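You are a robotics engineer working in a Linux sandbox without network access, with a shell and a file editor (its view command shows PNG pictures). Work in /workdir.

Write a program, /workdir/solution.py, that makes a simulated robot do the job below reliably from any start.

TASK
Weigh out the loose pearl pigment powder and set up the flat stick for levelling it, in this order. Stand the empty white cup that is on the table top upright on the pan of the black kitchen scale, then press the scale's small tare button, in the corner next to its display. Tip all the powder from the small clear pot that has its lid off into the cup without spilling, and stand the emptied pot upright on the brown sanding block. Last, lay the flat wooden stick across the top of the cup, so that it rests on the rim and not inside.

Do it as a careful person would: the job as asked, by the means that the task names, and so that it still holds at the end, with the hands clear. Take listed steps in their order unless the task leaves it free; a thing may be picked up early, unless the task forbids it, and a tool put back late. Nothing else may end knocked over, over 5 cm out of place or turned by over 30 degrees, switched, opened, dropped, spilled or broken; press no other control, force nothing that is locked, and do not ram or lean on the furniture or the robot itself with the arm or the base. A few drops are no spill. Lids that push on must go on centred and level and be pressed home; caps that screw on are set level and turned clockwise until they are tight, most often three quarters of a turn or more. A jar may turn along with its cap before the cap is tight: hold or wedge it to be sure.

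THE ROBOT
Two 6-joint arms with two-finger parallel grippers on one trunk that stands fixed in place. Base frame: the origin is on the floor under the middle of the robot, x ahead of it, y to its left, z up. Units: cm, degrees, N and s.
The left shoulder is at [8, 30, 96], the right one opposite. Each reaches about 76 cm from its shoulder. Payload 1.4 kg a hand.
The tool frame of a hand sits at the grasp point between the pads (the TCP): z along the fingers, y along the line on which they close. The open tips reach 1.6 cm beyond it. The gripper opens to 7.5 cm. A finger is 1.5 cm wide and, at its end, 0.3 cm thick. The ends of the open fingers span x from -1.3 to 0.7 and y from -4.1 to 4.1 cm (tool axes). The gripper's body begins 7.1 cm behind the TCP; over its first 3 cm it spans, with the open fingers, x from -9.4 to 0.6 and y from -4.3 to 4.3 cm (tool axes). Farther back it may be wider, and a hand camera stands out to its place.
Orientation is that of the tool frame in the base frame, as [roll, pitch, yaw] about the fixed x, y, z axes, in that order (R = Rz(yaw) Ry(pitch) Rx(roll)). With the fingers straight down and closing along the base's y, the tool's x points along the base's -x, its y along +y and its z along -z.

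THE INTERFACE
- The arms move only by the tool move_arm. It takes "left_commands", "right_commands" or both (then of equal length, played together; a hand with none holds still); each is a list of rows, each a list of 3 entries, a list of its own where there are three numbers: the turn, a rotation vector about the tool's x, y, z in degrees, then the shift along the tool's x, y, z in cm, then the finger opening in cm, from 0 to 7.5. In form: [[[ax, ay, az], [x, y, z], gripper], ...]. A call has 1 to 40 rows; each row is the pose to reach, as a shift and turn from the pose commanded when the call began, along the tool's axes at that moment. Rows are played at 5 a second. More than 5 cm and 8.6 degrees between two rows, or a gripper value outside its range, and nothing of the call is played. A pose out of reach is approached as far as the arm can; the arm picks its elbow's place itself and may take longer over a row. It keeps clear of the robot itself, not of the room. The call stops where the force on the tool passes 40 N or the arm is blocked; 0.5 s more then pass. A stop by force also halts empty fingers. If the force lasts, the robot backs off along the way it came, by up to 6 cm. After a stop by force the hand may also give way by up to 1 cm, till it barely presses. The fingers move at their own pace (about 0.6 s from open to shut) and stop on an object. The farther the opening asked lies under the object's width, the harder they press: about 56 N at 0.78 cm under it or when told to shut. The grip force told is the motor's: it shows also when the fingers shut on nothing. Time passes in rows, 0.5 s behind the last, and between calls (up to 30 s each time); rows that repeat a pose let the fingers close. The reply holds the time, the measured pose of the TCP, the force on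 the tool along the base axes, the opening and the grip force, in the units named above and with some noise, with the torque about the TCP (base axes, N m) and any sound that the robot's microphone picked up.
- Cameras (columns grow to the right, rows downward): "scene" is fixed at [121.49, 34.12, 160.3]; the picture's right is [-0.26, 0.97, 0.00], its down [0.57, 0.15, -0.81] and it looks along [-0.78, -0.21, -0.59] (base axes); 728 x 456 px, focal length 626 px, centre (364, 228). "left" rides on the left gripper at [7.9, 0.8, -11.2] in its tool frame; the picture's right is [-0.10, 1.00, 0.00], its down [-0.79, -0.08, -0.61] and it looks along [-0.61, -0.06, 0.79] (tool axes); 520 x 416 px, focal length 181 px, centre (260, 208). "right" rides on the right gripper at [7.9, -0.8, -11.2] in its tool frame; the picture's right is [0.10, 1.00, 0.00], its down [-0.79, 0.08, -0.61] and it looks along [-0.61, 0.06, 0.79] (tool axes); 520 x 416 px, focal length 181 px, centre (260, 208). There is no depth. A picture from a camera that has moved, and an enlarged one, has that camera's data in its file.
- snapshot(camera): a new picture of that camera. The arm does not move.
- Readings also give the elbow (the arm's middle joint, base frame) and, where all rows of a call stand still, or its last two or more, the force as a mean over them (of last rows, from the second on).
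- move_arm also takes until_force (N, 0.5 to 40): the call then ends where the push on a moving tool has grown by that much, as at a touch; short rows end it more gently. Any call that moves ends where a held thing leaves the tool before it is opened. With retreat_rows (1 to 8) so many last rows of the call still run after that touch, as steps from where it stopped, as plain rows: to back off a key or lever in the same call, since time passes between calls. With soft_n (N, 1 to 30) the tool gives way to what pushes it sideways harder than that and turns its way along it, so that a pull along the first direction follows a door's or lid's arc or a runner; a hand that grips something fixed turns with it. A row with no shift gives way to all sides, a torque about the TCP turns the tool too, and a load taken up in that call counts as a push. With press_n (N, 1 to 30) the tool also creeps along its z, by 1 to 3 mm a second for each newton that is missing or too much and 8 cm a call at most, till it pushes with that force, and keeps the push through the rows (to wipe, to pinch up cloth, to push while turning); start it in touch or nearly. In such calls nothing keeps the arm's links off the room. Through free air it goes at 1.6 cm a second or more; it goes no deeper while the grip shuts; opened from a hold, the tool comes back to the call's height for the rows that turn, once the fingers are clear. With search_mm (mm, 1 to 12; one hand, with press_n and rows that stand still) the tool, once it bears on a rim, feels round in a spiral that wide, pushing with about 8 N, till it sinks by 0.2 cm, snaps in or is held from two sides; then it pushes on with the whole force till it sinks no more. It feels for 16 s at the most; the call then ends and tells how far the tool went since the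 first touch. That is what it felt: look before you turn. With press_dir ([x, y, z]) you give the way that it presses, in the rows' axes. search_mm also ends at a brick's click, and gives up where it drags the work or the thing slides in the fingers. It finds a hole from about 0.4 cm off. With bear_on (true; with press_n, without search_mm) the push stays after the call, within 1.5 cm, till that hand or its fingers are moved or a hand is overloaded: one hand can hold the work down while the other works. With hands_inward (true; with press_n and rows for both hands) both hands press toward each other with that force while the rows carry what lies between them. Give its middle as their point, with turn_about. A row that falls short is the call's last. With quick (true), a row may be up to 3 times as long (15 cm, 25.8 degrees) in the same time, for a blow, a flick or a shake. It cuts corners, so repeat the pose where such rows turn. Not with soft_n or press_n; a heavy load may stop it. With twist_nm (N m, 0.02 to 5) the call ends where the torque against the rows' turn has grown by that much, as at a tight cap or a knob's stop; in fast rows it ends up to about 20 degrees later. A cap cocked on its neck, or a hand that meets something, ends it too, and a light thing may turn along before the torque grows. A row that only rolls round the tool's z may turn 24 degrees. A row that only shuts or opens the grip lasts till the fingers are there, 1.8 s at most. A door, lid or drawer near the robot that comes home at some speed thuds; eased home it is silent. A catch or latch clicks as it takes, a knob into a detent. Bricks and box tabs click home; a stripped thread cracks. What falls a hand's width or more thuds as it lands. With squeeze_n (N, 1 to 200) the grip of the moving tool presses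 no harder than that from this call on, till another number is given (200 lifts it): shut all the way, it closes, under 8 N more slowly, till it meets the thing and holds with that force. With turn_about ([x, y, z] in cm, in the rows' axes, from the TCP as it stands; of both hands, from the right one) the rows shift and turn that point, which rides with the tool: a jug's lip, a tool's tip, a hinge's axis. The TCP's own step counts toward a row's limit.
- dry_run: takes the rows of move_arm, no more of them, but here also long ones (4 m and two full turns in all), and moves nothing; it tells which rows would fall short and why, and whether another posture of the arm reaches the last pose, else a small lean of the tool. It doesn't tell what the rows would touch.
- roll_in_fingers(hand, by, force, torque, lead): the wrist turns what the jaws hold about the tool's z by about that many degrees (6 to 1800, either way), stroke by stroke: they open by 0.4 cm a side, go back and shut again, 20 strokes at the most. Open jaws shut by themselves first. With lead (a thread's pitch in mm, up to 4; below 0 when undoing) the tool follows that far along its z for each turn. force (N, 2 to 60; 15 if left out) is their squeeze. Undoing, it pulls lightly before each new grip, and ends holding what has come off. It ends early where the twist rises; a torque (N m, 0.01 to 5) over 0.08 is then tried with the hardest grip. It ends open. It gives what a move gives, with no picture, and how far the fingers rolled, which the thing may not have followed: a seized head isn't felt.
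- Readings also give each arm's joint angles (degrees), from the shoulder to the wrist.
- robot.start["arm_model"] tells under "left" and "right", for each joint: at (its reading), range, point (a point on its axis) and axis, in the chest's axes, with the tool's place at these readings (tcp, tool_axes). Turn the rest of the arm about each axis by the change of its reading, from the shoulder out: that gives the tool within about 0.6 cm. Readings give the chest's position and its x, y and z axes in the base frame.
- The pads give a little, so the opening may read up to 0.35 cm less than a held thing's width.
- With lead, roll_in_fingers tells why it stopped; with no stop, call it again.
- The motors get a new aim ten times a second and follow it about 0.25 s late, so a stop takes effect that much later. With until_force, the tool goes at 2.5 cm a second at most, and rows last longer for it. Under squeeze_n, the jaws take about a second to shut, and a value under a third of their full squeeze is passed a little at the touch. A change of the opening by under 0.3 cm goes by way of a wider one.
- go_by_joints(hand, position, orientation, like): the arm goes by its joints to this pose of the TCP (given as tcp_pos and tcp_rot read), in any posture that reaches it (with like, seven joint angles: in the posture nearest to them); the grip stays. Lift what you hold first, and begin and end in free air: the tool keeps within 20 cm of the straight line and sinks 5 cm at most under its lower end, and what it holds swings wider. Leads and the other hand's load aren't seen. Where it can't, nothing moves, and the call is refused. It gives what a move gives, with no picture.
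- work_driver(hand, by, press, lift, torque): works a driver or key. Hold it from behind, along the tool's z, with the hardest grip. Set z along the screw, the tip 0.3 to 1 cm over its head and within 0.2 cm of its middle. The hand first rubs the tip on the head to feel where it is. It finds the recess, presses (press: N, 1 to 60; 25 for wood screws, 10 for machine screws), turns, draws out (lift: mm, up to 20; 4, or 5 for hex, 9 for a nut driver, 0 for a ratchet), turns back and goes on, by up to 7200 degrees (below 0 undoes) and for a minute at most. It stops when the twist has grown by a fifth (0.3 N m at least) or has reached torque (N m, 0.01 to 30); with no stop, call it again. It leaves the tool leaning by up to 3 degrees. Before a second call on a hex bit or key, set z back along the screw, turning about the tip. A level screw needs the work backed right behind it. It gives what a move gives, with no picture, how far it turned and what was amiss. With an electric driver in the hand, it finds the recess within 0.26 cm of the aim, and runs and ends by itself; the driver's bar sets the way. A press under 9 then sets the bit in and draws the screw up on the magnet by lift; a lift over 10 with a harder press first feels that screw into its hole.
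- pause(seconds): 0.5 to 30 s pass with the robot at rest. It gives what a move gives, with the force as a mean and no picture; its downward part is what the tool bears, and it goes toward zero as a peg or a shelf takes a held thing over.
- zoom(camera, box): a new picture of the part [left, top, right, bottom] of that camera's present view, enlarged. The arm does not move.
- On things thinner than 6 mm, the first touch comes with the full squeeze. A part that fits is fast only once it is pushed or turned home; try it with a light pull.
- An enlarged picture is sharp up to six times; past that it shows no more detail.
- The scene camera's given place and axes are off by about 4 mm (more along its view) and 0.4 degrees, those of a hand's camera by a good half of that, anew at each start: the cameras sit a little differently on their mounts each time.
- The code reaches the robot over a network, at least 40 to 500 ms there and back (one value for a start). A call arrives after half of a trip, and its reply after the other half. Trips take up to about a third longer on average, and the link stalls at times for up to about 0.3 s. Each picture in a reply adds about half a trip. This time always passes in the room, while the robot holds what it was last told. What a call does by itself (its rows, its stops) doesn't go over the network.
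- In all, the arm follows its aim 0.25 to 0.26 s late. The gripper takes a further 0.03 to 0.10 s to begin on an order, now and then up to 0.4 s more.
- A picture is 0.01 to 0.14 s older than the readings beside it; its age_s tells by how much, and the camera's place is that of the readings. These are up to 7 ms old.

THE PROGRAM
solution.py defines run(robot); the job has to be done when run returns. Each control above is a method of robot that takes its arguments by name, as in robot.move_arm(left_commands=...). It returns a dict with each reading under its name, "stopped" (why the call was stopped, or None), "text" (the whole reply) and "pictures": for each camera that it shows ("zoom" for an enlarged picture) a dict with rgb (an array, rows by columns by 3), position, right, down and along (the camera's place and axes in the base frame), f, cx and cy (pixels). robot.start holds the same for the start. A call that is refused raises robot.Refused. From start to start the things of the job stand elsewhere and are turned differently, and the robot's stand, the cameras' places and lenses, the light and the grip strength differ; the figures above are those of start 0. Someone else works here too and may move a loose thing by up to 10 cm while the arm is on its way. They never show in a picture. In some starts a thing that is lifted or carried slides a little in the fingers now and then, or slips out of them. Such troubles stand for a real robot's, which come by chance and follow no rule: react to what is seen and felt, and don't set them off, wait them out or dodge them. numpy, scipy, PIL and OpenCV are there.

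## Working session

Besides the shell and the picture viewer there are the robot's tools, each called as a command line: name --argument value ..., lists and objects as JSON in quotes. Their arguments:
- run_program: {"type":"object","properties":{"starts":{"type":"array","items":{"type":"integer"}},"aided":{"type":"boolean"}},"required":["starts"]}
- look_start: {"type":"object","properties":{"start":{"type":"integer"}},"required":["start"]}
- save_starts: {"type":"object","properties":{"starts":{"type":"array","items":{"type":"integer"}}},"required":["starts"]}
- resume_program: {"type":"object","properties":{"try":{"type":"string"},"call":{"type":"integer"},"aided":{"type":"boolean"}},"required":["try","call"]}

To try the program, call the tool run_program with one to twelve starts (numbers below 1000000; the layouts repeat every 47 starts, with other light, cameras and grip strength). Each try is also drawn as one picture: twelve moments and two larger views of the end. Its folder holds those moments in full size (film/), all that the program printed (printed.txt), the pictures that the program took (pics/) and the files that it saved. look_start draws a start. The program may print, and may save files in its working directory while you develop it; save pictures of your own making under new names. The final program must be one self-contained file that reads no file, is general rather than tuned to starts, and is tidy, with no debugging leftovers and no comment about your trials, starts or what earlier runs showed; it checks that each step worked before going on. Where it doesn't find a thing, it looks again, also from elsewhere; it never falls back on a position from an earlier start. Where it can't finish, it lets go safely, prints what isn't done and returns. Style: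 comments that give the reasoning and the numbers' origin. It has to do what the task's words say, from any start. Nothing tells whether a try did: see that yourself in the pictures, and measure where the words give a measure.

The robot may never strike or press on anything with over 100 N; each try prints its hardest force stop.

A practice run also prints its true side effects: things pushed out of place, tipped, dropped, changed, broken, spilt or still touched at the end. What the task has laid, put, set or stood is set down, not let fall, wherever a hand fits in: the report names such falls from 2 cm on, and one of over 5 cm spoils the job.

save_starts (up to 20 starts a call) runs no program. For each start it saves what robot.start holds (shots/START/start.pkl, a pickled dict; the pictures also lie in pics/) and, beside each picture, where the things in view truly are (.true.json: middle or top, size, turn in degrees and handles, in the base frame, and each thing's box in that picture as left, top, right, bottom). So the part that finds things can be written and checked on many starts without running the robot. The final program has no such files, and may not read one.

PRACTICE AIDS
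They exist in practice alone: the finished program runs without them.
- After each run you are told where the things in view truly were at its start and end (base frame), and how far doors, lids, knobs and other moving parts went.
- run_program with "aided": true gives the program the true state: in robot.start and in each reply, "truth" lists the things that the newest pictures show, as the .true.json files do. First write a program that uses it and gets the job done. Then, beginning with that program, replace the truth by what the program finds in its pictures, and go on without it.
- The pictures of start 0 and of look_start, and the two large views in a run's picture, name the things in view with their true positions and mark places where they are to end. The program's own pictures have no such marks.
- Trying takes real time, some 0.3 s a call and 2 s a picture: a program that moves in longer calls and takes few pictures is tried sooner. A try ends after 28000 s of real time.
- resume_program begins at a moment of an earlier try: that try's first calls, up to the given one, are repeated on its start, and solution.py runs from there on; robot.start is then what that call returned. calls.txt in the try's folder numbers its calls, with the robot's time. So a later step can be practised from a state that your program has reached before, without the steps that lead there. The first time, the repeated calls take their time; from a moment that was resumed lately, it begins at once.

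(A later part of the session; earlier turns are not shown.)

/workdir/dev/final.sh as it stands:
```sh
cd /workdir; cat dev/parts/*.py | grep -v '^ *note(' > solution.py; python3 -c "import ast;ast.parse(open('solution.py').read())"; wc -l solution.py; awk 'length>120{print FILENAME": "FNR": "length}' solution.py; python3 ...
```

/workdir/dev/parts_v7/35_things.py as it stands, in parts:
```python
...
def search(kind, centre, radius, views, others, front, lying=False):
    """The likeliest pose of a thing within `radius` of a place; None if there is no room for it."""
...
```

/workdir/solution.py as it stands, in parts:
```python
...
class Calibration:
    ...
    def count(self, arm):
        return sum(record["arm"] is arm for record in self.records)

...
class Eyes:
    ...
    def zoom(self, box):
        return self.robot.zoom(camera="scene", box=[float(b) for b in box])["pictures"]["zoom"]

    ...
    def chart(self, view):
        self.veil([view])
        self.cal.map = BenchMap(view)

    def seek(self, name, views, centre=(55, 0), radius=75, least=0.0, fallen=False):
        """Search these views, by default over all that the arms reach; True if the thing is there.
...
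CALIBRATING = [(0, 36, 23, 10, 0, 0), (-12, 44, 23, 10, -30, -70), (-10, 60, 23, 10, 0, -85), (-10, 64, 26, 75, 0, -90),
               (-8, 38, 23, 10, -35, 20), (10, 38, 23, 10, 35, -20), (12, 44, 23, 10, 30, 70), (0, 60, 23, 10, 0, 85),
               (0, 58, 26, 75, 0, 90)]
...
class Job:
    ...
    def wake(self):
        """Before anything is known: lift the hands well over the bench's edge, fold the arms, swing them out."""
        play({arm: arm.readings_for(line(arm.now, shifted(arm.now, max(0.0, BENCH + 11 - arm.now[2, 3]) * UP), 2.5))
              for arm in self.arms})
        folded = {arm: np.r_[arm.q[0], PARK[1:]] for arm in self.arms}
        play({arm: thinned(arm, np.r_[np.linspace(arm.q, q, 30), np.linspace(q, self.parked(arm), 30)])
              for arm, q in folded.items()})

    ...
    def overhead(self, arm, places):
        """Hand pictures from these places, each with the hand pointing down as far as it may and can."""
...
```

View /workdir/dev/m0.png

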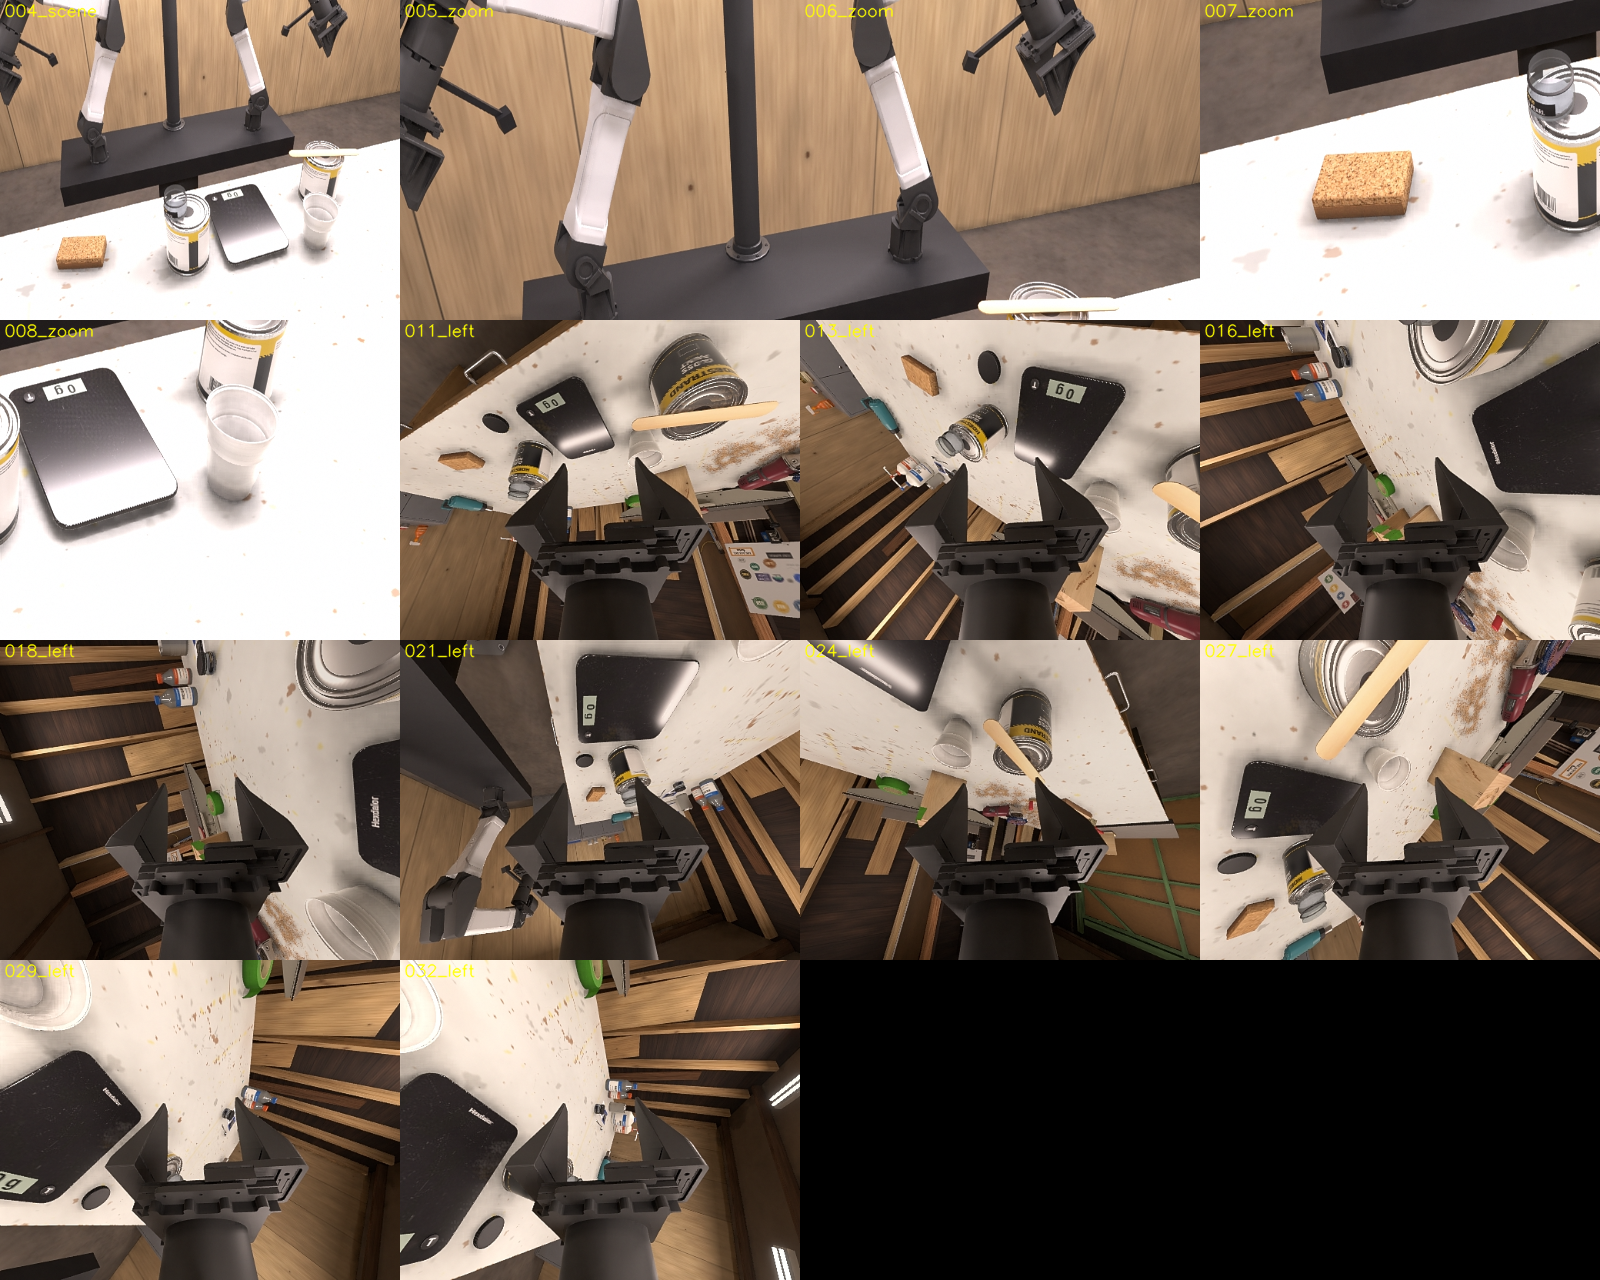

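```bash
cd /workdir && cat dev/parts/25_view.py dev/parts/37_eyes.py; sed -n 1,30p dev/parts/90_job.py; ls dev; cat dev/load.py
```

```text
# ---------------------------------------------------------------------------------------------------- pictures

NOTHING = 1e3  # the depth of a pixel that nothing hides


class View:
    """A picture with the best known pose of its camera (x right, y down, z along).

    `correct` turns the camera's pose as given into that pose; `holder` is the arm that carries the camera.
    """

    def __init__(self, picture, correct, arms, holder=None):
        self.arm, self.raw, self.shape = holder, picture["rgb"], picture["rgb"].shape[:2]
        axes = np.transpose([picture[k] for k in ("right", "down", "along")])
        self.given = pose(Rotation.from_matrix(axes).as_matrix(), picture["position"])
        self.frame, self.correct = correct(self.given), correct
        f, cx, cy = picture["f"], picture["cx"] - 0.5, picture["cy"] - 0.5  # OpenCV counts from a pixel's middle
        self.lens = np.array([[f, 0, cx], [0, f, cy], [0, 0, 1]])
        # Exposure and colour cast vary. The palest part of a picture is the white bench, so that is set to 1.
        sample = self.raw[::4, ::4].reshape(-1, 3)
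        palest = sample[sample[:, 2] >= np.percentile(sample[:, 2], 85)]
        self.white = np.float32(np.median(palest, axis=0).clip(20))
        self.depth = self.arms_depth = self.depth_of(np.concatenate([arm.body() for arm in arms]))
        self.maps = {}

    @property
    def colour(self):
        return self.raw / self.white

    @property
    def rgb(self):
        return np.uint8((200 * self.colour).clip(0, 255))

    @property
    def eye(self):
        return self.frame[:3, 3]

    @property
    def hidden(self):
        return self.depth < NOTHING

    def project(self, points, frame=None):
        """(Pixels, depths); points behind the camera land far outside the picture."""
        frame = self.frame if frame is None else frame
        p = (points - frame[:3, 3]) @ (frame[:3, :3] @ self.lens.T)
        depth = np.maximum(p[..., 2], 0.5)
        return np.where(p[..., 2:] > 0.5, p[..., :2] / depth[..., None], -1e4), depth

    def rays(self, pixels):
        pixels = np.concatenate([pixels, np.ones(np.shape(pixels)[:-1] + (1,))], -1)
        return pixels @ (self.frame[:3, :3] @ np.linalg.inv(self.lens)).T

    def on_bench(self, pixels):
        rays = self.rays(pixels)
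        return self.eye + rays * ((BENCH - self.eye[2]) / rays[..., 2:])

    def depth_of(self, balls):
        """For each pixel, the depth from which on these balls (x, y, z, radius) hide things."""
        pixels, depths = self.project(balls[:, :3])
        out = np.full(self.shape, NOTHING, np.float32)
        for k in np.argsort(-depths):
            if depths[k] > balls[k, 3] + 0.5 and abs(pixels[k]).max() < 5e3:
                size = int(self.lens[0, 0] * balls[k, 3] / depths[k])
                # 0.8 cm deeper than it is, so that a ball does not hide what merely touches it.
                cv2.circle(out, pixels[k].astype(int).tolist(), size, depths[k] + 0.8, -1)
        return out

    def cover(self, things):
        """Mark what the arms and these things hide. Balls of 0.7 cm close the gaps in a grid of 1 cm."""
        points = np.concatenate([np.zeros((0, 3))] + [apply(thing.frame, thing.solid()) for thing in things])
        self.depth = np.minimum(self.arms_depth, self.depth_of(np.c_[points, np.full(len(points), 0.7)]))

    def sees(self, points):
        """The pixels of these points, and whether they are in the picture and not hidden."""
        pixels, depth = self.project(points)
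        pixels = np.float32(pixels)
        return pixels, cv2.remap(self.depth, pixels, None, cv2.INTER_NEAREST) > depth

    def edges(self, blur):
        """Edge directions as vectors at twice their angle, so that light and dark sides count alike.

        A white cup on a white bench has faint edges, so all that stand out from the grain get about the length
        1. Shadows and shading are told from edges by being just as steep in a much softer copy.
        """
        if blur not in self.maps:
            sigma = max(0.7, blur / 4)
            planes = cv2.split(np.sqrt(self.colour))
            square, soft = (sum((cv2.Sobel(plane, -1, 0, 1) - 1j * cv2.Sobel(plane, -1, 1, 0)) ** 2
                                for plane in (cv2.GaussianBlur(plane, (0, 0), s) for plane in planes))
                            for s in (sigma, 3 * sigma + 1))
            power = abs(square)
            sharp = (power - 1.5 * abs(soft)).clip(0)
            grain = 3 * float(np.percentile(power[::3, ::3], 35)) + 0.002
            crest = cv2.dilate(sharp, np.ones((3, 3)))
            unit = square / (power + 1e-9) * sharp / (0.7 * sharp + 0.3 * crest + grain)
            field = cv2.GaussianBlur(np.float32(np.dstack([unit.real, unit.imag])), (0, 0), blur) * blur ** 0.7
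            self.maps[blur] = field / np.linalg.norm(field, axis=2, keepdims=True).clip(1)
        return self.maps[blur]

    def paint(self, name, per_cm):
        """How far, from 0 to 1, each pixel is "dark", "pale", "warm" (wood, cork, yellow) or on a dark "line".

        The bench has lightness 1 and warmth 0. Each limit is a ramp, so that glare or shade costs only a little.
        """
        size = 2 * int(0.3 * per_cm + 1) + 1 if name == "line" else 0  # twice the width of the pot's black ring
        if (name, size) not in self.maps:
            red, _, blue = np.moveaxis(cv2.GaussianBlur(self.colour, (0, 0), 0.55), 2, 0) + 0.02
            warmth, light = 1 - blue / red, np.maximum(red, blue)
            if name == "line":
                around = cv2.morphologyEx(light, cv2.MORPH_CLOSE, np.ones((size, size)))
                ramps = [(0.95 - light / around) / 0.25, (0.6 - light) / 0.15]
            else:
                burnt = np.clip(self.raw[..., 0] / 13 - 18, 0, 1)  # red stops at about 250, which hides some warmth
                ramps = {"dark": [(0.55 - light) / 0.2, (0.45 - warmth) / 0.15],
                         "pale": [(light - 0.25) / 0.15, (0.22 - abs(warmth)) / 0.08],
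                         "warm": [(light - 0.25) / 0.1, (warmth - 0.1) / 0.1 + burnt]}[name]
            self.maps[name, size] = np.float32(np.prod(np.clip(ramps, 0, 1), axis=0))
        return self.maps[name, size]


def mosaic(plain, tiles):
    """The detail of four quarter zooms, by rows, on the colours of the plain picture.

    Each zoom has its own exposure, and one that is mostly dark background burns out the light things in it.
    """
    rgb = cv2.resize(np.float32(plain["rgb"]), [2 * n for n in tiles[0]["rgb"].shape[1::-1]])
    for part, tile in zip([part for half in np.vsplit(rgb, 2) for part in np.hsplit(half, 2)], tiles):
        sharp = np.float32(tile["rgb"]) + 1
        part[:] = sharp * cv2.GaussianBlur(part, (0, 0), 4) / cv2.GaussianBlur(sharp, (0, 0), 4)
    return dict(tiles[0], rgb=rgb)


class Eyes:
    """Takes the pictures and keeps `things`, the last seen pose of everything on the bench, by name."""

    def __init__(self, robot, arms):
        self.robot, self.arms, self.things = robot, arms, {}
        self.cal = Calibration(arms)
        self.size = np.array(robot.start["pictures"]["scene"]["rgb"].shape[1::-1] * 2)  # width, height, twice

    def others(self, name=None):
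        return [thing for key, thing in self.things.items() if key != name]

    def zoom(self, box):
        return self.robot.zoom(camera="scene", box=[float(b) for b in box])["pictures"]["zoom"]

    def scene_view(self, picture):
        return View(picture, lambda given: given @ self.cal.scene, self.arms)

    def whole(self):
        """All of the scene at twice the camera's resolution, which the spots and the pot's ring need."""
        plain = self.robot.snapshot(camera="scene")["pictures"]["scene"]
        tiles = [self.zoom(self.size * [i, j, i + 1, j + 1] / 2) for j in (0, 1) for i in (0, 1)]
        return self.scene_view(mosaic(plain, tiles))

    def close_up(self, point, radius):
        whole = self.scene_view(self.robot.start["pictures"]["scene"])
        pixel, depth = whole.project(point)
        half = radius * whole.lens[0, 0] / depth
        pixel = pixel.clip(0, self.size[:2])
        return self.scene_view(self.zoom(np.clip(np.r_[pixel - half, pixel + half], 0, self.size)))

    def hand_view(self, arm, learn=True):
        """With `learn`, the picture also goes into the calibration, once there are three to fit."""
        picture, q = self.robot.snapshot(camera=arm.side)["pictures"][arm.side], arm.q

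        def correct(given):
            return arm.true_pose(q) @ np.linalg.inv(arm.forward(q)) @ given @ arm.mount

        view = View(picture, correct, self.arms, arm)
        self.veil([view])
        if learn and self.cal.add(arm, view) and self.cal.count(arm) >= 3:
            self.cal.solve()
            view = View(picture, correct, self.arms, arm)
        return view

    def views(self, point, arm=None, learn=True, radius=16):
        """The hand's picture and the scene round a point. 16 cm take in a thing that was moved by 10."""
        return ([self.hand_view(arm, learn)] if arm else []) + [self.close_up(point, radius)]

    def veil(self, views, name=None):
        """Mark what the arms, and all things but the named one, hide in these views."""
        for view in views:
            view.cover(self.others(name))

    def chart(self, view):
        self.veil([view])
        self.cal.map = BenchMap(view)

    def seek(self, name, views, centre=(55, 0), radius=75, least=0.0, fallen=False):
        """Search these views, by default over all that the arms reach; True if the thing is there.

        `least` is asked of its score times the share of it that is in sight.
        """
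        kind, old = name.split()[0], self.things.get(name)
        self.veil(views, name)
        found = [search(kind, centre, radius, views, self.others(name), self.cal.map.front, lying)
                 for lying in ([False, True] if fallen and kind == "pot" else [False])]
        note("seek", name, [(t.foot, round(float(t.score), 2), t.lies) for t in found if t])
        found = [thing for thing in found if thing and thing.score > ENOUGH[kind]
                 and thing.score * min(1, likeness(kind, thing.frame[None], views)[1][0]) > least]
        if found:
            best = max(found, key=lambda thing: thing.score - 0.05 * thing.lies)  # it has more ways to fit by luck
            self.things[name] = best.turned_like(old) if old else best
        return bool(found)

    def confirmed(self, name, views):
        """Whether one of the hands' views shows the thing too. To one camera, a piece of clutter can look like it."""
        thing = self.things[name]
        for view in sorted(views, key=lambda view: np.linalg.norm(view.eye - thing.top)):
            self.veil([view], name)
            score, shown = likeness(thing.kind, thing.frame[None], [view], 0.3)
            view.maps.clear()  # they are large, and there are many views
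            if score * shown > 0.15:
                return True
        note("NOT CONFIRMED", name)
        return False

    def fit_near(self, old, views):
        """(The thing fitted near a pose, how much higher than believed the hand must stand for that fit).

        Things stand at known heights, so they show the few millimetres that the calibration leaves open.
        """
        hand, believed, fits = views[0], views[0].frame, []
        spread = [0, 0, 4 if old.lies else 0 if old.kind in ROUND else 1.5, 0.3, 0.3, 0]
        for rise in np.linspace(-0.66, 0.66, 7) if hand.arm else [0.0]:
            hand.frame = shifted(believed, rise * UP)
            fits.append((refine(old.kind, old.frame, views, spread), rise))
        hand.frame = believed
        return max(fits, key=lambda fit: fit[0].score - 0.2 * fit[1] ** 2)

    def look(self, name, views):
        """Look where a thing was, and round it as far as it may have been moved (10 cm, plus 2).

        True: seen; None: its place is hidden; False: gone.
        """
        old, believed = self.things[name], views[0].frame
        self.veil(views, name)
        thing, rise = self.fit_near(old, views)
        far = search(old.kind, old.foot, 12, views, self.others(name), self.cal.map.front, old.lies)
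        if far:
            far, far_rise = self.fit_near(far.turned_like(old), views)
            note("far", name, far.foot, round(float(far.score), 2), "near", round(float(thing.score), 2))
            if far.score > max(min(SURE, ENOUGH[old.kind] + 0.1), thing.score + 0.08):  # clearly the better fit
                thing, rise = far, far_rise
        views[0].frame = shifted(believed, rise * UP)
        # The hand's shadow can spoil the colours, so a good outline will do too; but the pot has too little of one.
        (outline,), (shown,) = likeness(old.kind, thing.frame[None], views, colours=False)
        note("look", name, thing.foot, round(float(thing.score), 2), "outline", round(float(outline), 2), "rise", rise)
        if thing.score < ENOUGH[old.kind] and (outline < 0.3 or old.kind == "pot"):
            views[0].frame = believed
            return None if shown < 0.45 else False
        self.things[name] = thing
        if views[0].arm:
            views[0].arm.rise += rise
        return True

    def in_hand(self, name, expected, tool, views):
        """The pose of a held thing; None if it does not show between the fingers."""
        self.veil(views, name)
        thing = search_held(name, expected, tool, views)
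        note("in hand", name, thing.foot, (np.linalg.inv(expected) @ thing.frame)[:3, 3], turn_of(np.linalg.inv(expected) @ thing.frame), round(float(thing.score), 2))
        return thing if thing.score > ENOUGH[name] else None


# ----------------------------------------------------------------------------------------------------- the job

USES = {"cup": ["cup"], "pot": ["pot", "pot on its side", "pot by its rim"], "stick": ["stick"]}
PARK = np.array([75.0, -25, 95, 70, 90, 0])  # folded and swung outward: off the bench and out of the scene's way
# Hand poses as (swing, distance, height over the bench, least pitch, yaw, roll), twice as high as the tins. Those
# for the calibration differ in every joint, so that the joints' errors can be told apart, and two are as flat as
# the hand is at work. Those for a search look behind the things from three sides.
CALIBRATING = [(0, 36, 23, 10, 0, 0), (-12, 44, 23, 10, -30, -70), (-10, 60, 23, 10, 0, -85), (-10, 64, 26, 75, 0, -90),
               (-8, 38, 23, 10, -35, 20), (10, 38, 23, 10, 35, -20), (12, 44, 23, 10, 30, 70), (0, 60, 23, 10, 0, 85),
               (0, 58, 26, 75, 0, 90)]
SEARCHING = [(0, 36, 23, 10, 0, 0), (0, 58, 23, 10, 0, 0), (25, 48, 23, 10, 0, 0)]


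def regripped(way, hold):
    """The same way back from another hold on the thing."""
    return shifted(hold, (way - way[0])[:, :3, 3])


def slid(old, new, by=1.2):
    """Whether a hold has changed by more than a thing settles, or seems to, as the fingers shut on it."""
    change = np.linalg.inv(old[0]) @ new[0]
    return np.linalg.norm(change[:3, 3]) > by or np.linalg.norm(turn_of(change)) > 15


def cup_on_pan(cup, scale, within=3.0):
    """Its foot, 2.9 cm in radius, is wholly on the pan and clear of the display up to 5 cm off the middle."""
    return np.linalg.norm(cup.foot - scale.at(PAN)) < within

base.py
build.sh
cal.py
col.py
diag173.py
diag173b.py
disp.py
dl.py
ed.py
ex2.py
ex3.py
final.sh
force.py
held.py
hooks.py
job_old.py
lag.py
load.py
m0.png
m1.png
m2.png
mock.py
mont.py
note.py
ov.py
parts
parts_v1
parts_v2
parts_v3
parts_v4
parts_v5
parts_v6
parts_v7
pm.py
probe_views.py
r173.pkl
reg.py
rep.py
solution_clean_v6.py
solution_clean_v7.py
solution_instr_v6.py
study1.py
study2.py
study3.py
study4.py
t1.py
t10.py
t11.py
t12.py
t13.py
t14.py
t15.py
t16.py
t17.py
t18.py
t19.py
t2.py
t20.py
t21.py
t22.py
t23.py
t24.py
t25.py
t26.py
t27.py
t28.py
t29.py
t3.py
t30.py
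t31.py
t32.py
t33.py
t34.py
t35.py
t36.py
t37.py
t4.py
t40.py
t41.py
t5.py
t6.py
t7.py
t8.py
t9.py
tab.py
truthio.py
import glob,pickle,json,sys,time
sys.path.insert(0,'/workdir/dev')
from mont import mont
def note(*a): pass
for f in sorted(glob.glob('/workdir/dev/parts/*.py')):
    if '90_' not in f: exec(compile(open(f).read(),f,'exec'))
np.set_printoptions(linewidth=220, suppress=True, precision=2)
KIND={'mixing cup':'cup','pearl pigment pot':'pot','gloss paint tin':'tin','sanding block':'block','stir stick':'stick','kitchen scale':'scale','lid':'lid'}
def probe(d):
    pics,q=pickle.load(open(d+'/views.pkl','rb')); P=[p for _,p,_ in pics]
    return mosaic([P[0],P[2],P[1],P[3]]),P[4:]
def u8(c): return np.ascontiguousarray(np.uint8((c*220).clip(0,255))[...,::-1])
def truth(s):
    T={}
    for c in ['scene']:
        for t in json.load(open(f'/workdir/shots/{s}/pics/000_{c}.true.json'))['things']:
            k=KIND.get(t['name'])
            if k and k not in('tin','lid'): T[k]=(np.array(t['centre'][:2]+t['foot_top_z'][:1]),0. if k=='scale' else t['yaw'])
    f=T['scale'][0]
    T['tinL']=(f+[-3,25,0],0); T['tinR']=(f+[4,-17,0],0); T['lid']=(f+[-9,-17,0],0)
    return T
def draw(im,v,t,col=(0,0,255)):
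    e,pp=looks(t.kind,((v.eye-t.foot)@t.frame[:3,:3])[None]); e=e.reshape(-1,2,3)
    for a,b in v.project(apply(t.frame,e.reshape(-1,3)))[0].reshape(-1,2,2):
        m=a+(b-a)*.25; n=a+(b-a)*.75
        if abs(m).max()<5000: cv2.line(im,tuple((m*16).astype(int).tolist()),tuple((n*16).astype(int).tolist()),col,1,cv2.LINE_AA,4)
    return im
def world(s):
    T=truth(s); st=pickle.load(open(f'/workdir/shots/{s}/start.pkl','rb'))
    class R: start=st
    return [Arm(R,x) for x in('left','right')],{n:Thing(n[:3] if n.startswith('tin') else n,pose(about(2,y),f)) for n,(f,y) in T.items()}
```

```bash
cd /workdir && cat dev/hooks.py dev/build.sh dev/note.py; python3 - <<'E'
import glob,cv2,numpy as np,re
seen={}
for f in sorted(glob.glob('runs/*/pics/000_scene.png')+glob.glob('shots/*/pics/000_scene.png')):
    s=int(re.search(r'(?:start|shots/)(\d+)',f).group(1))
    if s in seen: continue
    im=cv2.imread(f); b=im[...,0][228:]
    seen[s]=((b>=248).mean(), np.percentile(b,80), f)
L=sorted(seen.items(),key=lambda x:-x[1][0])
print(len(L))
for s,v in L[:25]: print(s,round(v[0],2),v[1],v[2])
print([ (s,v[1]) for s,v in sorted(seen.items(),key=lambda x:x[1][1])[:8]])
E
```

```text
import pickle, zlib, traceback, time
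class Spy:
    KIND = {'mixing cup':'cup','pearl pigment pot':'pot','gloss paint tin':'tin','sanding block':'block','stir stick':'stick','kitchen scale':'scale','lid':'lid'}
    def __init__(self, robot):
        self.robot, self.start, self.truth, self.n, self.clock, self.Refused = robot, robot.start, {}, 0, 0, robot.Refused
        self.read(robot.start)
    def read(self, reply):
        self.clock = reply.get("clock", self.clock)
        if "heard" in reply["text"]: note("  ", reply["text"][reply["text"].index("heard"):][:80])
        for t in reply.get("truth") or []:
            k = self.KIND.get(t["name"])
            if not k or t["centre"][0] > 88: continue
            if k == "tin": k += "L" if t["centre"][1] > self.truth.get("scale", [[0, 10]])[0][1] else "R"
            new = (np.array(t["centre"]), t["foot_top_z"], t["yaw"], t["tilt"])
            if k in self.truth and k[:3] != "tin" and (np.linalg.norm(new[0] - self.truth[k][0]) > 0.15 or abs(new[3] - self.truth[k][3]) > 1):
                note("    TRUTH", k, *new)
            self.truth[k] = new
    def __getattr__(self, name):
        def call(**k):
            self.n += 1
            r = getattr(self.robot, name)(**k); self.read(r)
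            with open("rows.pkl", "ab") as f: pickle.dump((self.n, name, k, {a: b for a, b in r.items() if a != "pictures"}), f)
            return r
        return call
def hook():
    seek, in_hand, look = Eyes.seek, Eyes.in_hand, Eyes.look
    count = [0]
    def dump(self, what, name, views, args):
        count[0] += 1
        if what == "seek" and count[0] <= 16 and name != "pot": return count[0]
        spy = self.robot; t = self.things.get(name)
        V = [(v.rgb, v.frame, v.lens, np.float16(v.depth)) for v in views]
        open("look%03d.pkl" % count[0], "wb").write(zlib.compress(pickle.dumps((what, name, V, args, {n: (x.kind, x.frame) for n, x in self.things.items()}, spy.truth)), 1))
        return count[0]
    def err(self, name, t):
        T = self.robot.truth.get(name)
        return (t.foot + t.top) / 2 - T[0] if T and t else ""
    def seek2(self, name, views, *a, **k):
        r = seek(self, name, views, *a, **k)
        note("     #%d call %d t=%.0f err" % (dump(self, "seek", name, views, a), self.robot.n, self.robot.clock), err(self, name, self.things.get(name)))
        return r
    def look2(self, name, views):
        old = self.things[name].frame
        r = look(self, name, views)
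        note("     #%d call %d t=%.0f %s err" % (dump(self, "seek", name, views, (old[:3, 3], 12, old)), self.robot.n, self.robot.clock, r), err(self, name, self.things.get(name)))
        return r
    Eyes.look = look2
    def in_hand2(self, name, expected, tool, views):
        r = in_hand(self, name, expected, tool, views)
        note("     #%d call %d t=%.0f err" % (dump(self, "hand", name, views, (expected, r and r.frame, tool)), self.robot.n, self.robot.clock), err(self, name, r), "expected err", err(self, name, Thing(name, expected)))
        return r
    Eyes.seek, Eyes.in_hand = seek2, in_hand2
hook()
_run = run
def run(robot):
    try:
        _run(Spy(robot))
    except Exception:
        note(traceback.format_exc()); print(traceback.format_exc()[-300:])
    note("END cpu", time.process_time(), "MB", __import__("resource").getrusage(0).ru_maxrss // 1000)
cd /workdir; cat dev/parts/10_geo.py dev/note.py $(ls dev/parts/*.py | grep -v 10_geo) dev/hooks.py > solution.py; python3 -c "import ast;ast.parse(open('solution.py').read())"

np.set_printoptions(linewidth=220, suppress=True, precision=2)
def note(*a):
    with open("log.txt", "a") as f:
        print(*a, file=f)
130
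190 0.48 255.0 runs/048_start190/pics/000_scene.png
60 0.36 254.0 runs/023_start60/pics/000_scene.png
157 0.32 254.0 runs/035_start157/pics/000_scene.png
79 0.27 254.0 runs/025_start79/pics/000_scene.png
38 0.27 252.0 shots/38/pics/000_scene.png
167 0.23 249.0 runs/037_start167/pics/000_scene.png
165 0.21 249.0 runs/036_start165/pics/000_scene.png
20 0.18 246.0 runs/024_start20/pics/000_scene.png
40 0.15 245.0 shots/40/pics/000_scene.png
1 0.15 240.0 runs/019_start1/pics/000_scene.png
187 0.1 230.0 runs/048_start187/pics/000_scene.png
55 0.09 228.0 shots/55/pics/000_scene.png
10 0.09 240.0 runs/017_start10/pics/000_scene.png
168 0.08 230.0 runs/037_start168/pics/000_scene.png
45 0.06 225.0 shots/45/pics/000_scene.png
149 0.06 235.0 runs/034_start149/pics/000_scene.png
76 0.05 233.0 runs/025_start76/pics/000_scene.png
150 0.04 227.0 runs/035_start150/pics/000_scene.png
75 0.04 227.0 runs/025_start75/pics/000_scene.png
33 0.04 231.0 runs/017_start33/pics/000_scene.png
28 0.03 225.0 shots/28/pics/000_scene.png
42 0.03 226.0 shots/42/pics/000_scene.png
52 0.03 227.0 shots/52/pics/000_scene.png
178 0.03 220.0 runs/045_start178/pics/000_scene.png
174 0.03 226.0 runs/045_start174/pics/000_scene.png
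[(169, np.float64(176.0)), (179, np.float64(179.0)), (154, np.float64(181.0)), (43, np.float64(182.0)), (34, np.float64(185.0)), (162, np.float64(186.0)), (2, np.float64(187.0)), (85, np.float64(187.0))]
```

View /workdir/runs/048_start190/pics/004_scene.png

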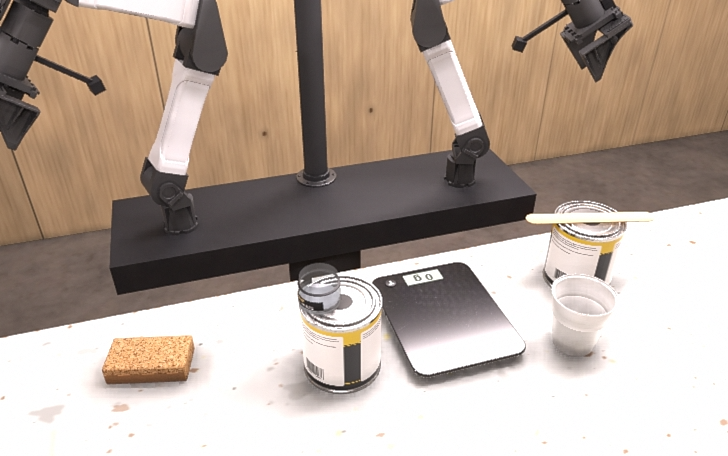

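```bash
cd /workdir && cat > dev/probe_cal.py <<'E'


import pickle, zlib
def run(robot):
    job = Job(robot); job.wake()
    out = {"start": robot.start, "hand": [], "zooms": []}
    class Tap:
        def __init__(s): s.log = []
        def __getattr__(s, name):
            def call(**k):
                r = getattr(robot, name)(**k); s.log.append((name, k, r, [a.reply for a in job.arms])); return r
            return call
    tap = job.eyes.robot = Tap()
    whole = job.eyes.whole()
    n = len(tap.log)
    for box in ([0,370,182,456],[182,395,364,456],[364,385,546,456],[546,360,728,456],[630,220,728,360],[200,310,300,400],[400,390,460,440],[0,300,364,456],[364,260,728,456]):
        job.eyes.zoom(box)
    out["zooms"] = tap.log[n:]; out["whole"] = tap.log[:n]; n = len(tap.log)
    job.eyes.chart(whole)
    for name in "tin 1", "tin 2", "cup", "scale", "stick", "block", "lid", "pot":
        job.eyes.seek(name, [whole])
    job.eyes.chart(whole)
    out["things"] = {k: (t.kind, t.frame, t.score) for k, t in job.things.items()}
    for arm in job.arms:
        job.overhead(arm, CALIBRATING)
        print(arm.side, job.eyes.cal.count(arm), [len(r["pixels"]) for r in job.eyes.cal.records if r["arm"] is arm])
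    out["hand"] = tap.log[n:]
    open("cal.pkl", "wb").write(zlib.compress(pickle.dumps(out), 1))
E
sh dev/final.sh; cp solution.py dev/solution_clean_v8.py; cat dev/probe_cal.py >> solution.py; sed -n 1,140p dev/parts/20_arm.py
```

```text
1804 solution.py


# -------------------------------------------------------------------------------------------------------- arms

JOINTS = [0, 1, 3, 4, 5, 6]  # of the seven angles in a reading, the third never changes
# Friction keeps each joint about this many degrees behind its command; the loaded shoulder and elbow the most.
SLACK = np.array([0.25, 0.55, 0.45, 0.25, 0.3, 0.3])
MOST_ROWS = 40  # in one call


def hand_balls(gap):
    """The hand as balls (x, y, z, radius) in the tool frame, after the robot's description.

    The fingers are wedges that grow from their tips at z = 1.6 to the body at z = -7.1. Behind them come the
    body, the wrist, and the stalk that carries the camera on the +x side.
    """
    balls = []
    for z, back, thick in [(1.3, -0.6, 0.5), (0.5, -1.2, 0.6), (-0.5, -2.0, 0.9), (-2, -3.2, 1.6),
                           (-3.8, -5.3, 2.4), (-5.8, -9.2, 3.0)]:
        r = thick / 2
        for x in np.linspace(0.7 - r, back + r, int((0.7 - back) / (1.6 * r + 0.3)) + 1):
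            balls += [(x, side * (gap / 2 + r), z, r) for side in (-1, 1)]
    balls += [(x, y, -8.4, 1.7) for x in (-0.9, -4.4, -7.9) for y in (-3, 0, 3)]
    balls += [(-4.4, 0, z, 3.1) for z in (-11, -14, -17)]
    balls += [(x, 0, -12.2, 1.0) for x in (0, 2, 4, 6)]
    balls += [(8.6, y, -12.1, 1.8) for y in (-0.8, 0.8)]
    return np.array(balls)


class Arm:
    """One arm. `q` stands for its six joint readings; poses are true ones, with the calibration applied."""

    def __init__(self, robot, side):
        self.robot, self.side, self.reply = robot, side, robot.start
        self.out = 1 if side == "left" else -1
        self.grip, self.slack = 7.5, np.zeros(6)
        # Set by the calibration: the joints' zero errors, their give under load, and how the arm sits on the
        # trunk and the camera on the hand.
        self.offset, self.sag, self.footing, self.mount = np.zeros(6), np.zeros(6), np.eye(4), np.eye(4)
        self.rise = 0.0  # what is left of the height error, as seen at the place of work
        model, chest = robot.start["arm_model"][side], np.array(robot.start["chest position"])
        self.low, self.high = np.array(model["range"])[JOINTS].T
        self.zero = np.array(model["at"])[JOINTS]
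        self.points = np.array(model["point"])[JOINTS] + chest
        self.axes = np.array(model["axis"])[JOINTS]
        tool = pose(Rotation.from_matrix(np.transpose(model["tool_axes"])).as_matrix(), model["tcp"] + chest)
        # Restate the model for the posture in which all axes lie along the base's; `inverse` builds on that.
        upright = np.array([0, 0, 0, 0, 90.0, 0])
        links = self.links(upright)
        self.tool = links[-1] @ tool
        self.points = np.array([apply(f, [p])[0] for f, p in zip(links, self.points)])
        self.axes = np.round([f[:3, :3] @ a for f, a in zip(links, self.axes)])
        self.zero = upright
        self.base = self.points[0]
        self.wrist = np.array([self.points[5, 0], self.base[1], self.points[4, 2]])

    def links(self, q):
        """How each link has moved from the model's posture."""
        frame, out = np.eye(4), []
        for j, (point, axis) in enumerate(zip(self.points, self.axes)):
            rotation = turn(np.multiply.outer(q[..., j] - self.zero[j], axis))
            frame = frame @ pose(rotation, point - rotation @ point)
            out.append(frame)
        return out

    def forward(self, q):
        """The tool's pose as the robot reads it."""
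        return self.links(q)[-1] @ self.tool

    def inverse(self, frame):
        """(Joint angles for a pose as read, how far the arm is short of its full stretch).

        The first joint swings an upright plane, the next three bend in it (complex numbers here), and the
        last two turn the hand about the wrist point.
        """
        hand = frame @ np.linalg.inv(self.tool)
        wrist = apply(hand, [self.wrist])[..., 0, :] - self.base
        swing = bearing(wrist)
        lean, yaw, roll = Rotation.from_matrix(about(2, -swing) @ hand[..., :3, :3]).as_euler("YXZ").T
        chain = np.diff(np.vstack([self.points[:4], self.wrist]), axis=0)
        foot, upper, fore, last = chain[:, 2] + 1j * chain[:, 0]
        w = wrist[..., 2] + 1j * np.hypot(wrist[..., 0], wrist[..., 1]) - foot - last * np.exp(1j * lean)
        cosine = (abs(w) ** 2 - abs(upper) ** 2 - abs(fore) ** 2) / (2 * abs(upper * fore))
        elbow = np.arccos(np.clip(cosine, -1, 1)) - np.angle(fore / upper)
        shoulder = np.angle(w / (upper + fore * np.exp(1j * elbow)))
        q = np.degrees(np.stack([np.radians(swing) * self.axes[0, 2], shoulder, elbow, lean - shoulder - elbow,
                                 yaw * self.axes[4, 0], roll * self.axes[5, 2]], -1))
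        q[..., 3] = wrap(q[..., 3])
        return q + self.zero, abs(upper) + abs(fore) - abs(w)

    def levers(self, q):
        """The lever of the hand's weight about each joint; a soft joint gives in proportion to it."""
        links = self.links(q)
        centre = apply(links[-1] @ self.tool, [(-4.4, 0, -10)])[..., 0, :]  # middle of the gripper's body
        return np.stack([(np.cross(centre - apply(f, [p])[..., 0, :], -UP) * (f[..., :3, :3] @ a)).sum(-1)
                         for f, p, a in zip(links, self.points, self.axes)], -1)

    def true_pose(self, q):
        return shifted(self.footing @ self.forward(q + self.offset + self.sag * self.levers(q)), self.rise * UP)

    def true_angles(self, frames):
        """As `inverse`, for true poses."""
        return self.inverse(np.linalg.inv(self.footing) @ shifted(frames, -self.rise * UP))

    def readings_for(self, frames):
        q = self.true_angles(frames)[0] - self.offset
        return q - self.sag * self.levers(q)

    def ease(self, frames):
        """Room left to the reach, in cm. 3 degrees to a joint's end count as 1 cm, after a margin of 2."""
        q, spare = self.true_angles(frames)
        q = q - self.offset
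        return np.minimum(spare, (np.minimum(q - self.low, self.high - q).min(-1) - 2) / 3)

    def balls(self, frames, gap):
        """Hand, forearm (8 cm thick) and wrist motors at these tool poses, as (centres, radii)."""
        links = self.footing @ self.links(self.true_angles(frames)[0])
        elbow, knuckle = self.points[2], self.points[3]
        hand = hand_balls(gap)
        parts = [apply(frames, hand[:, :3]),
                 apply(links[2], np.linspace(elbow, knuckle, 5)),
                 apply(links[3], [self.points[4] + (-1.5, 0, 0), self.points[4] + (-0.5, 0, -4.5)])]
        return np.concatenate(parts, -2), np.r_[hand[:, 3], [4.0] * 5, 3.7, 3.7]

    def body(self):
        """The whole arm as it stands, as balls (x, y, z, radius) a little larger than life, to mask it."""
        centres, radii = self.balls(self.now, self.gap)
        elbow, knuckle = centres[-7], centres[-3]
        limbs = np.concatenate([np.linspace(self.base, elbow, 10), np.linspace(elbow, knuckle, 10)])
        return np.c_[np.concatenate([centres, limbs]), np.r_[radii + 0.35, [5.0] * 20]]

    @property
    def q(self):
        """The angles come rounded to 0.1 degrees, so they are reckoned from the finer reading of the tool."""
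        rotation = Rotation.from_euler("xyz", self.reply[self.side + "_tcp_rot"], degrees=True).as_matrix()
        fine = self.inverse(pose(rotation, self.reply[self.side + "_tcp_pos"]))[0]
        rounded = np.array(self.reply[self.side + "_joint angles"])[JOINTS]
        return fine if abs(fine - rounded).max() < 0.3 else rounded

    @property
```

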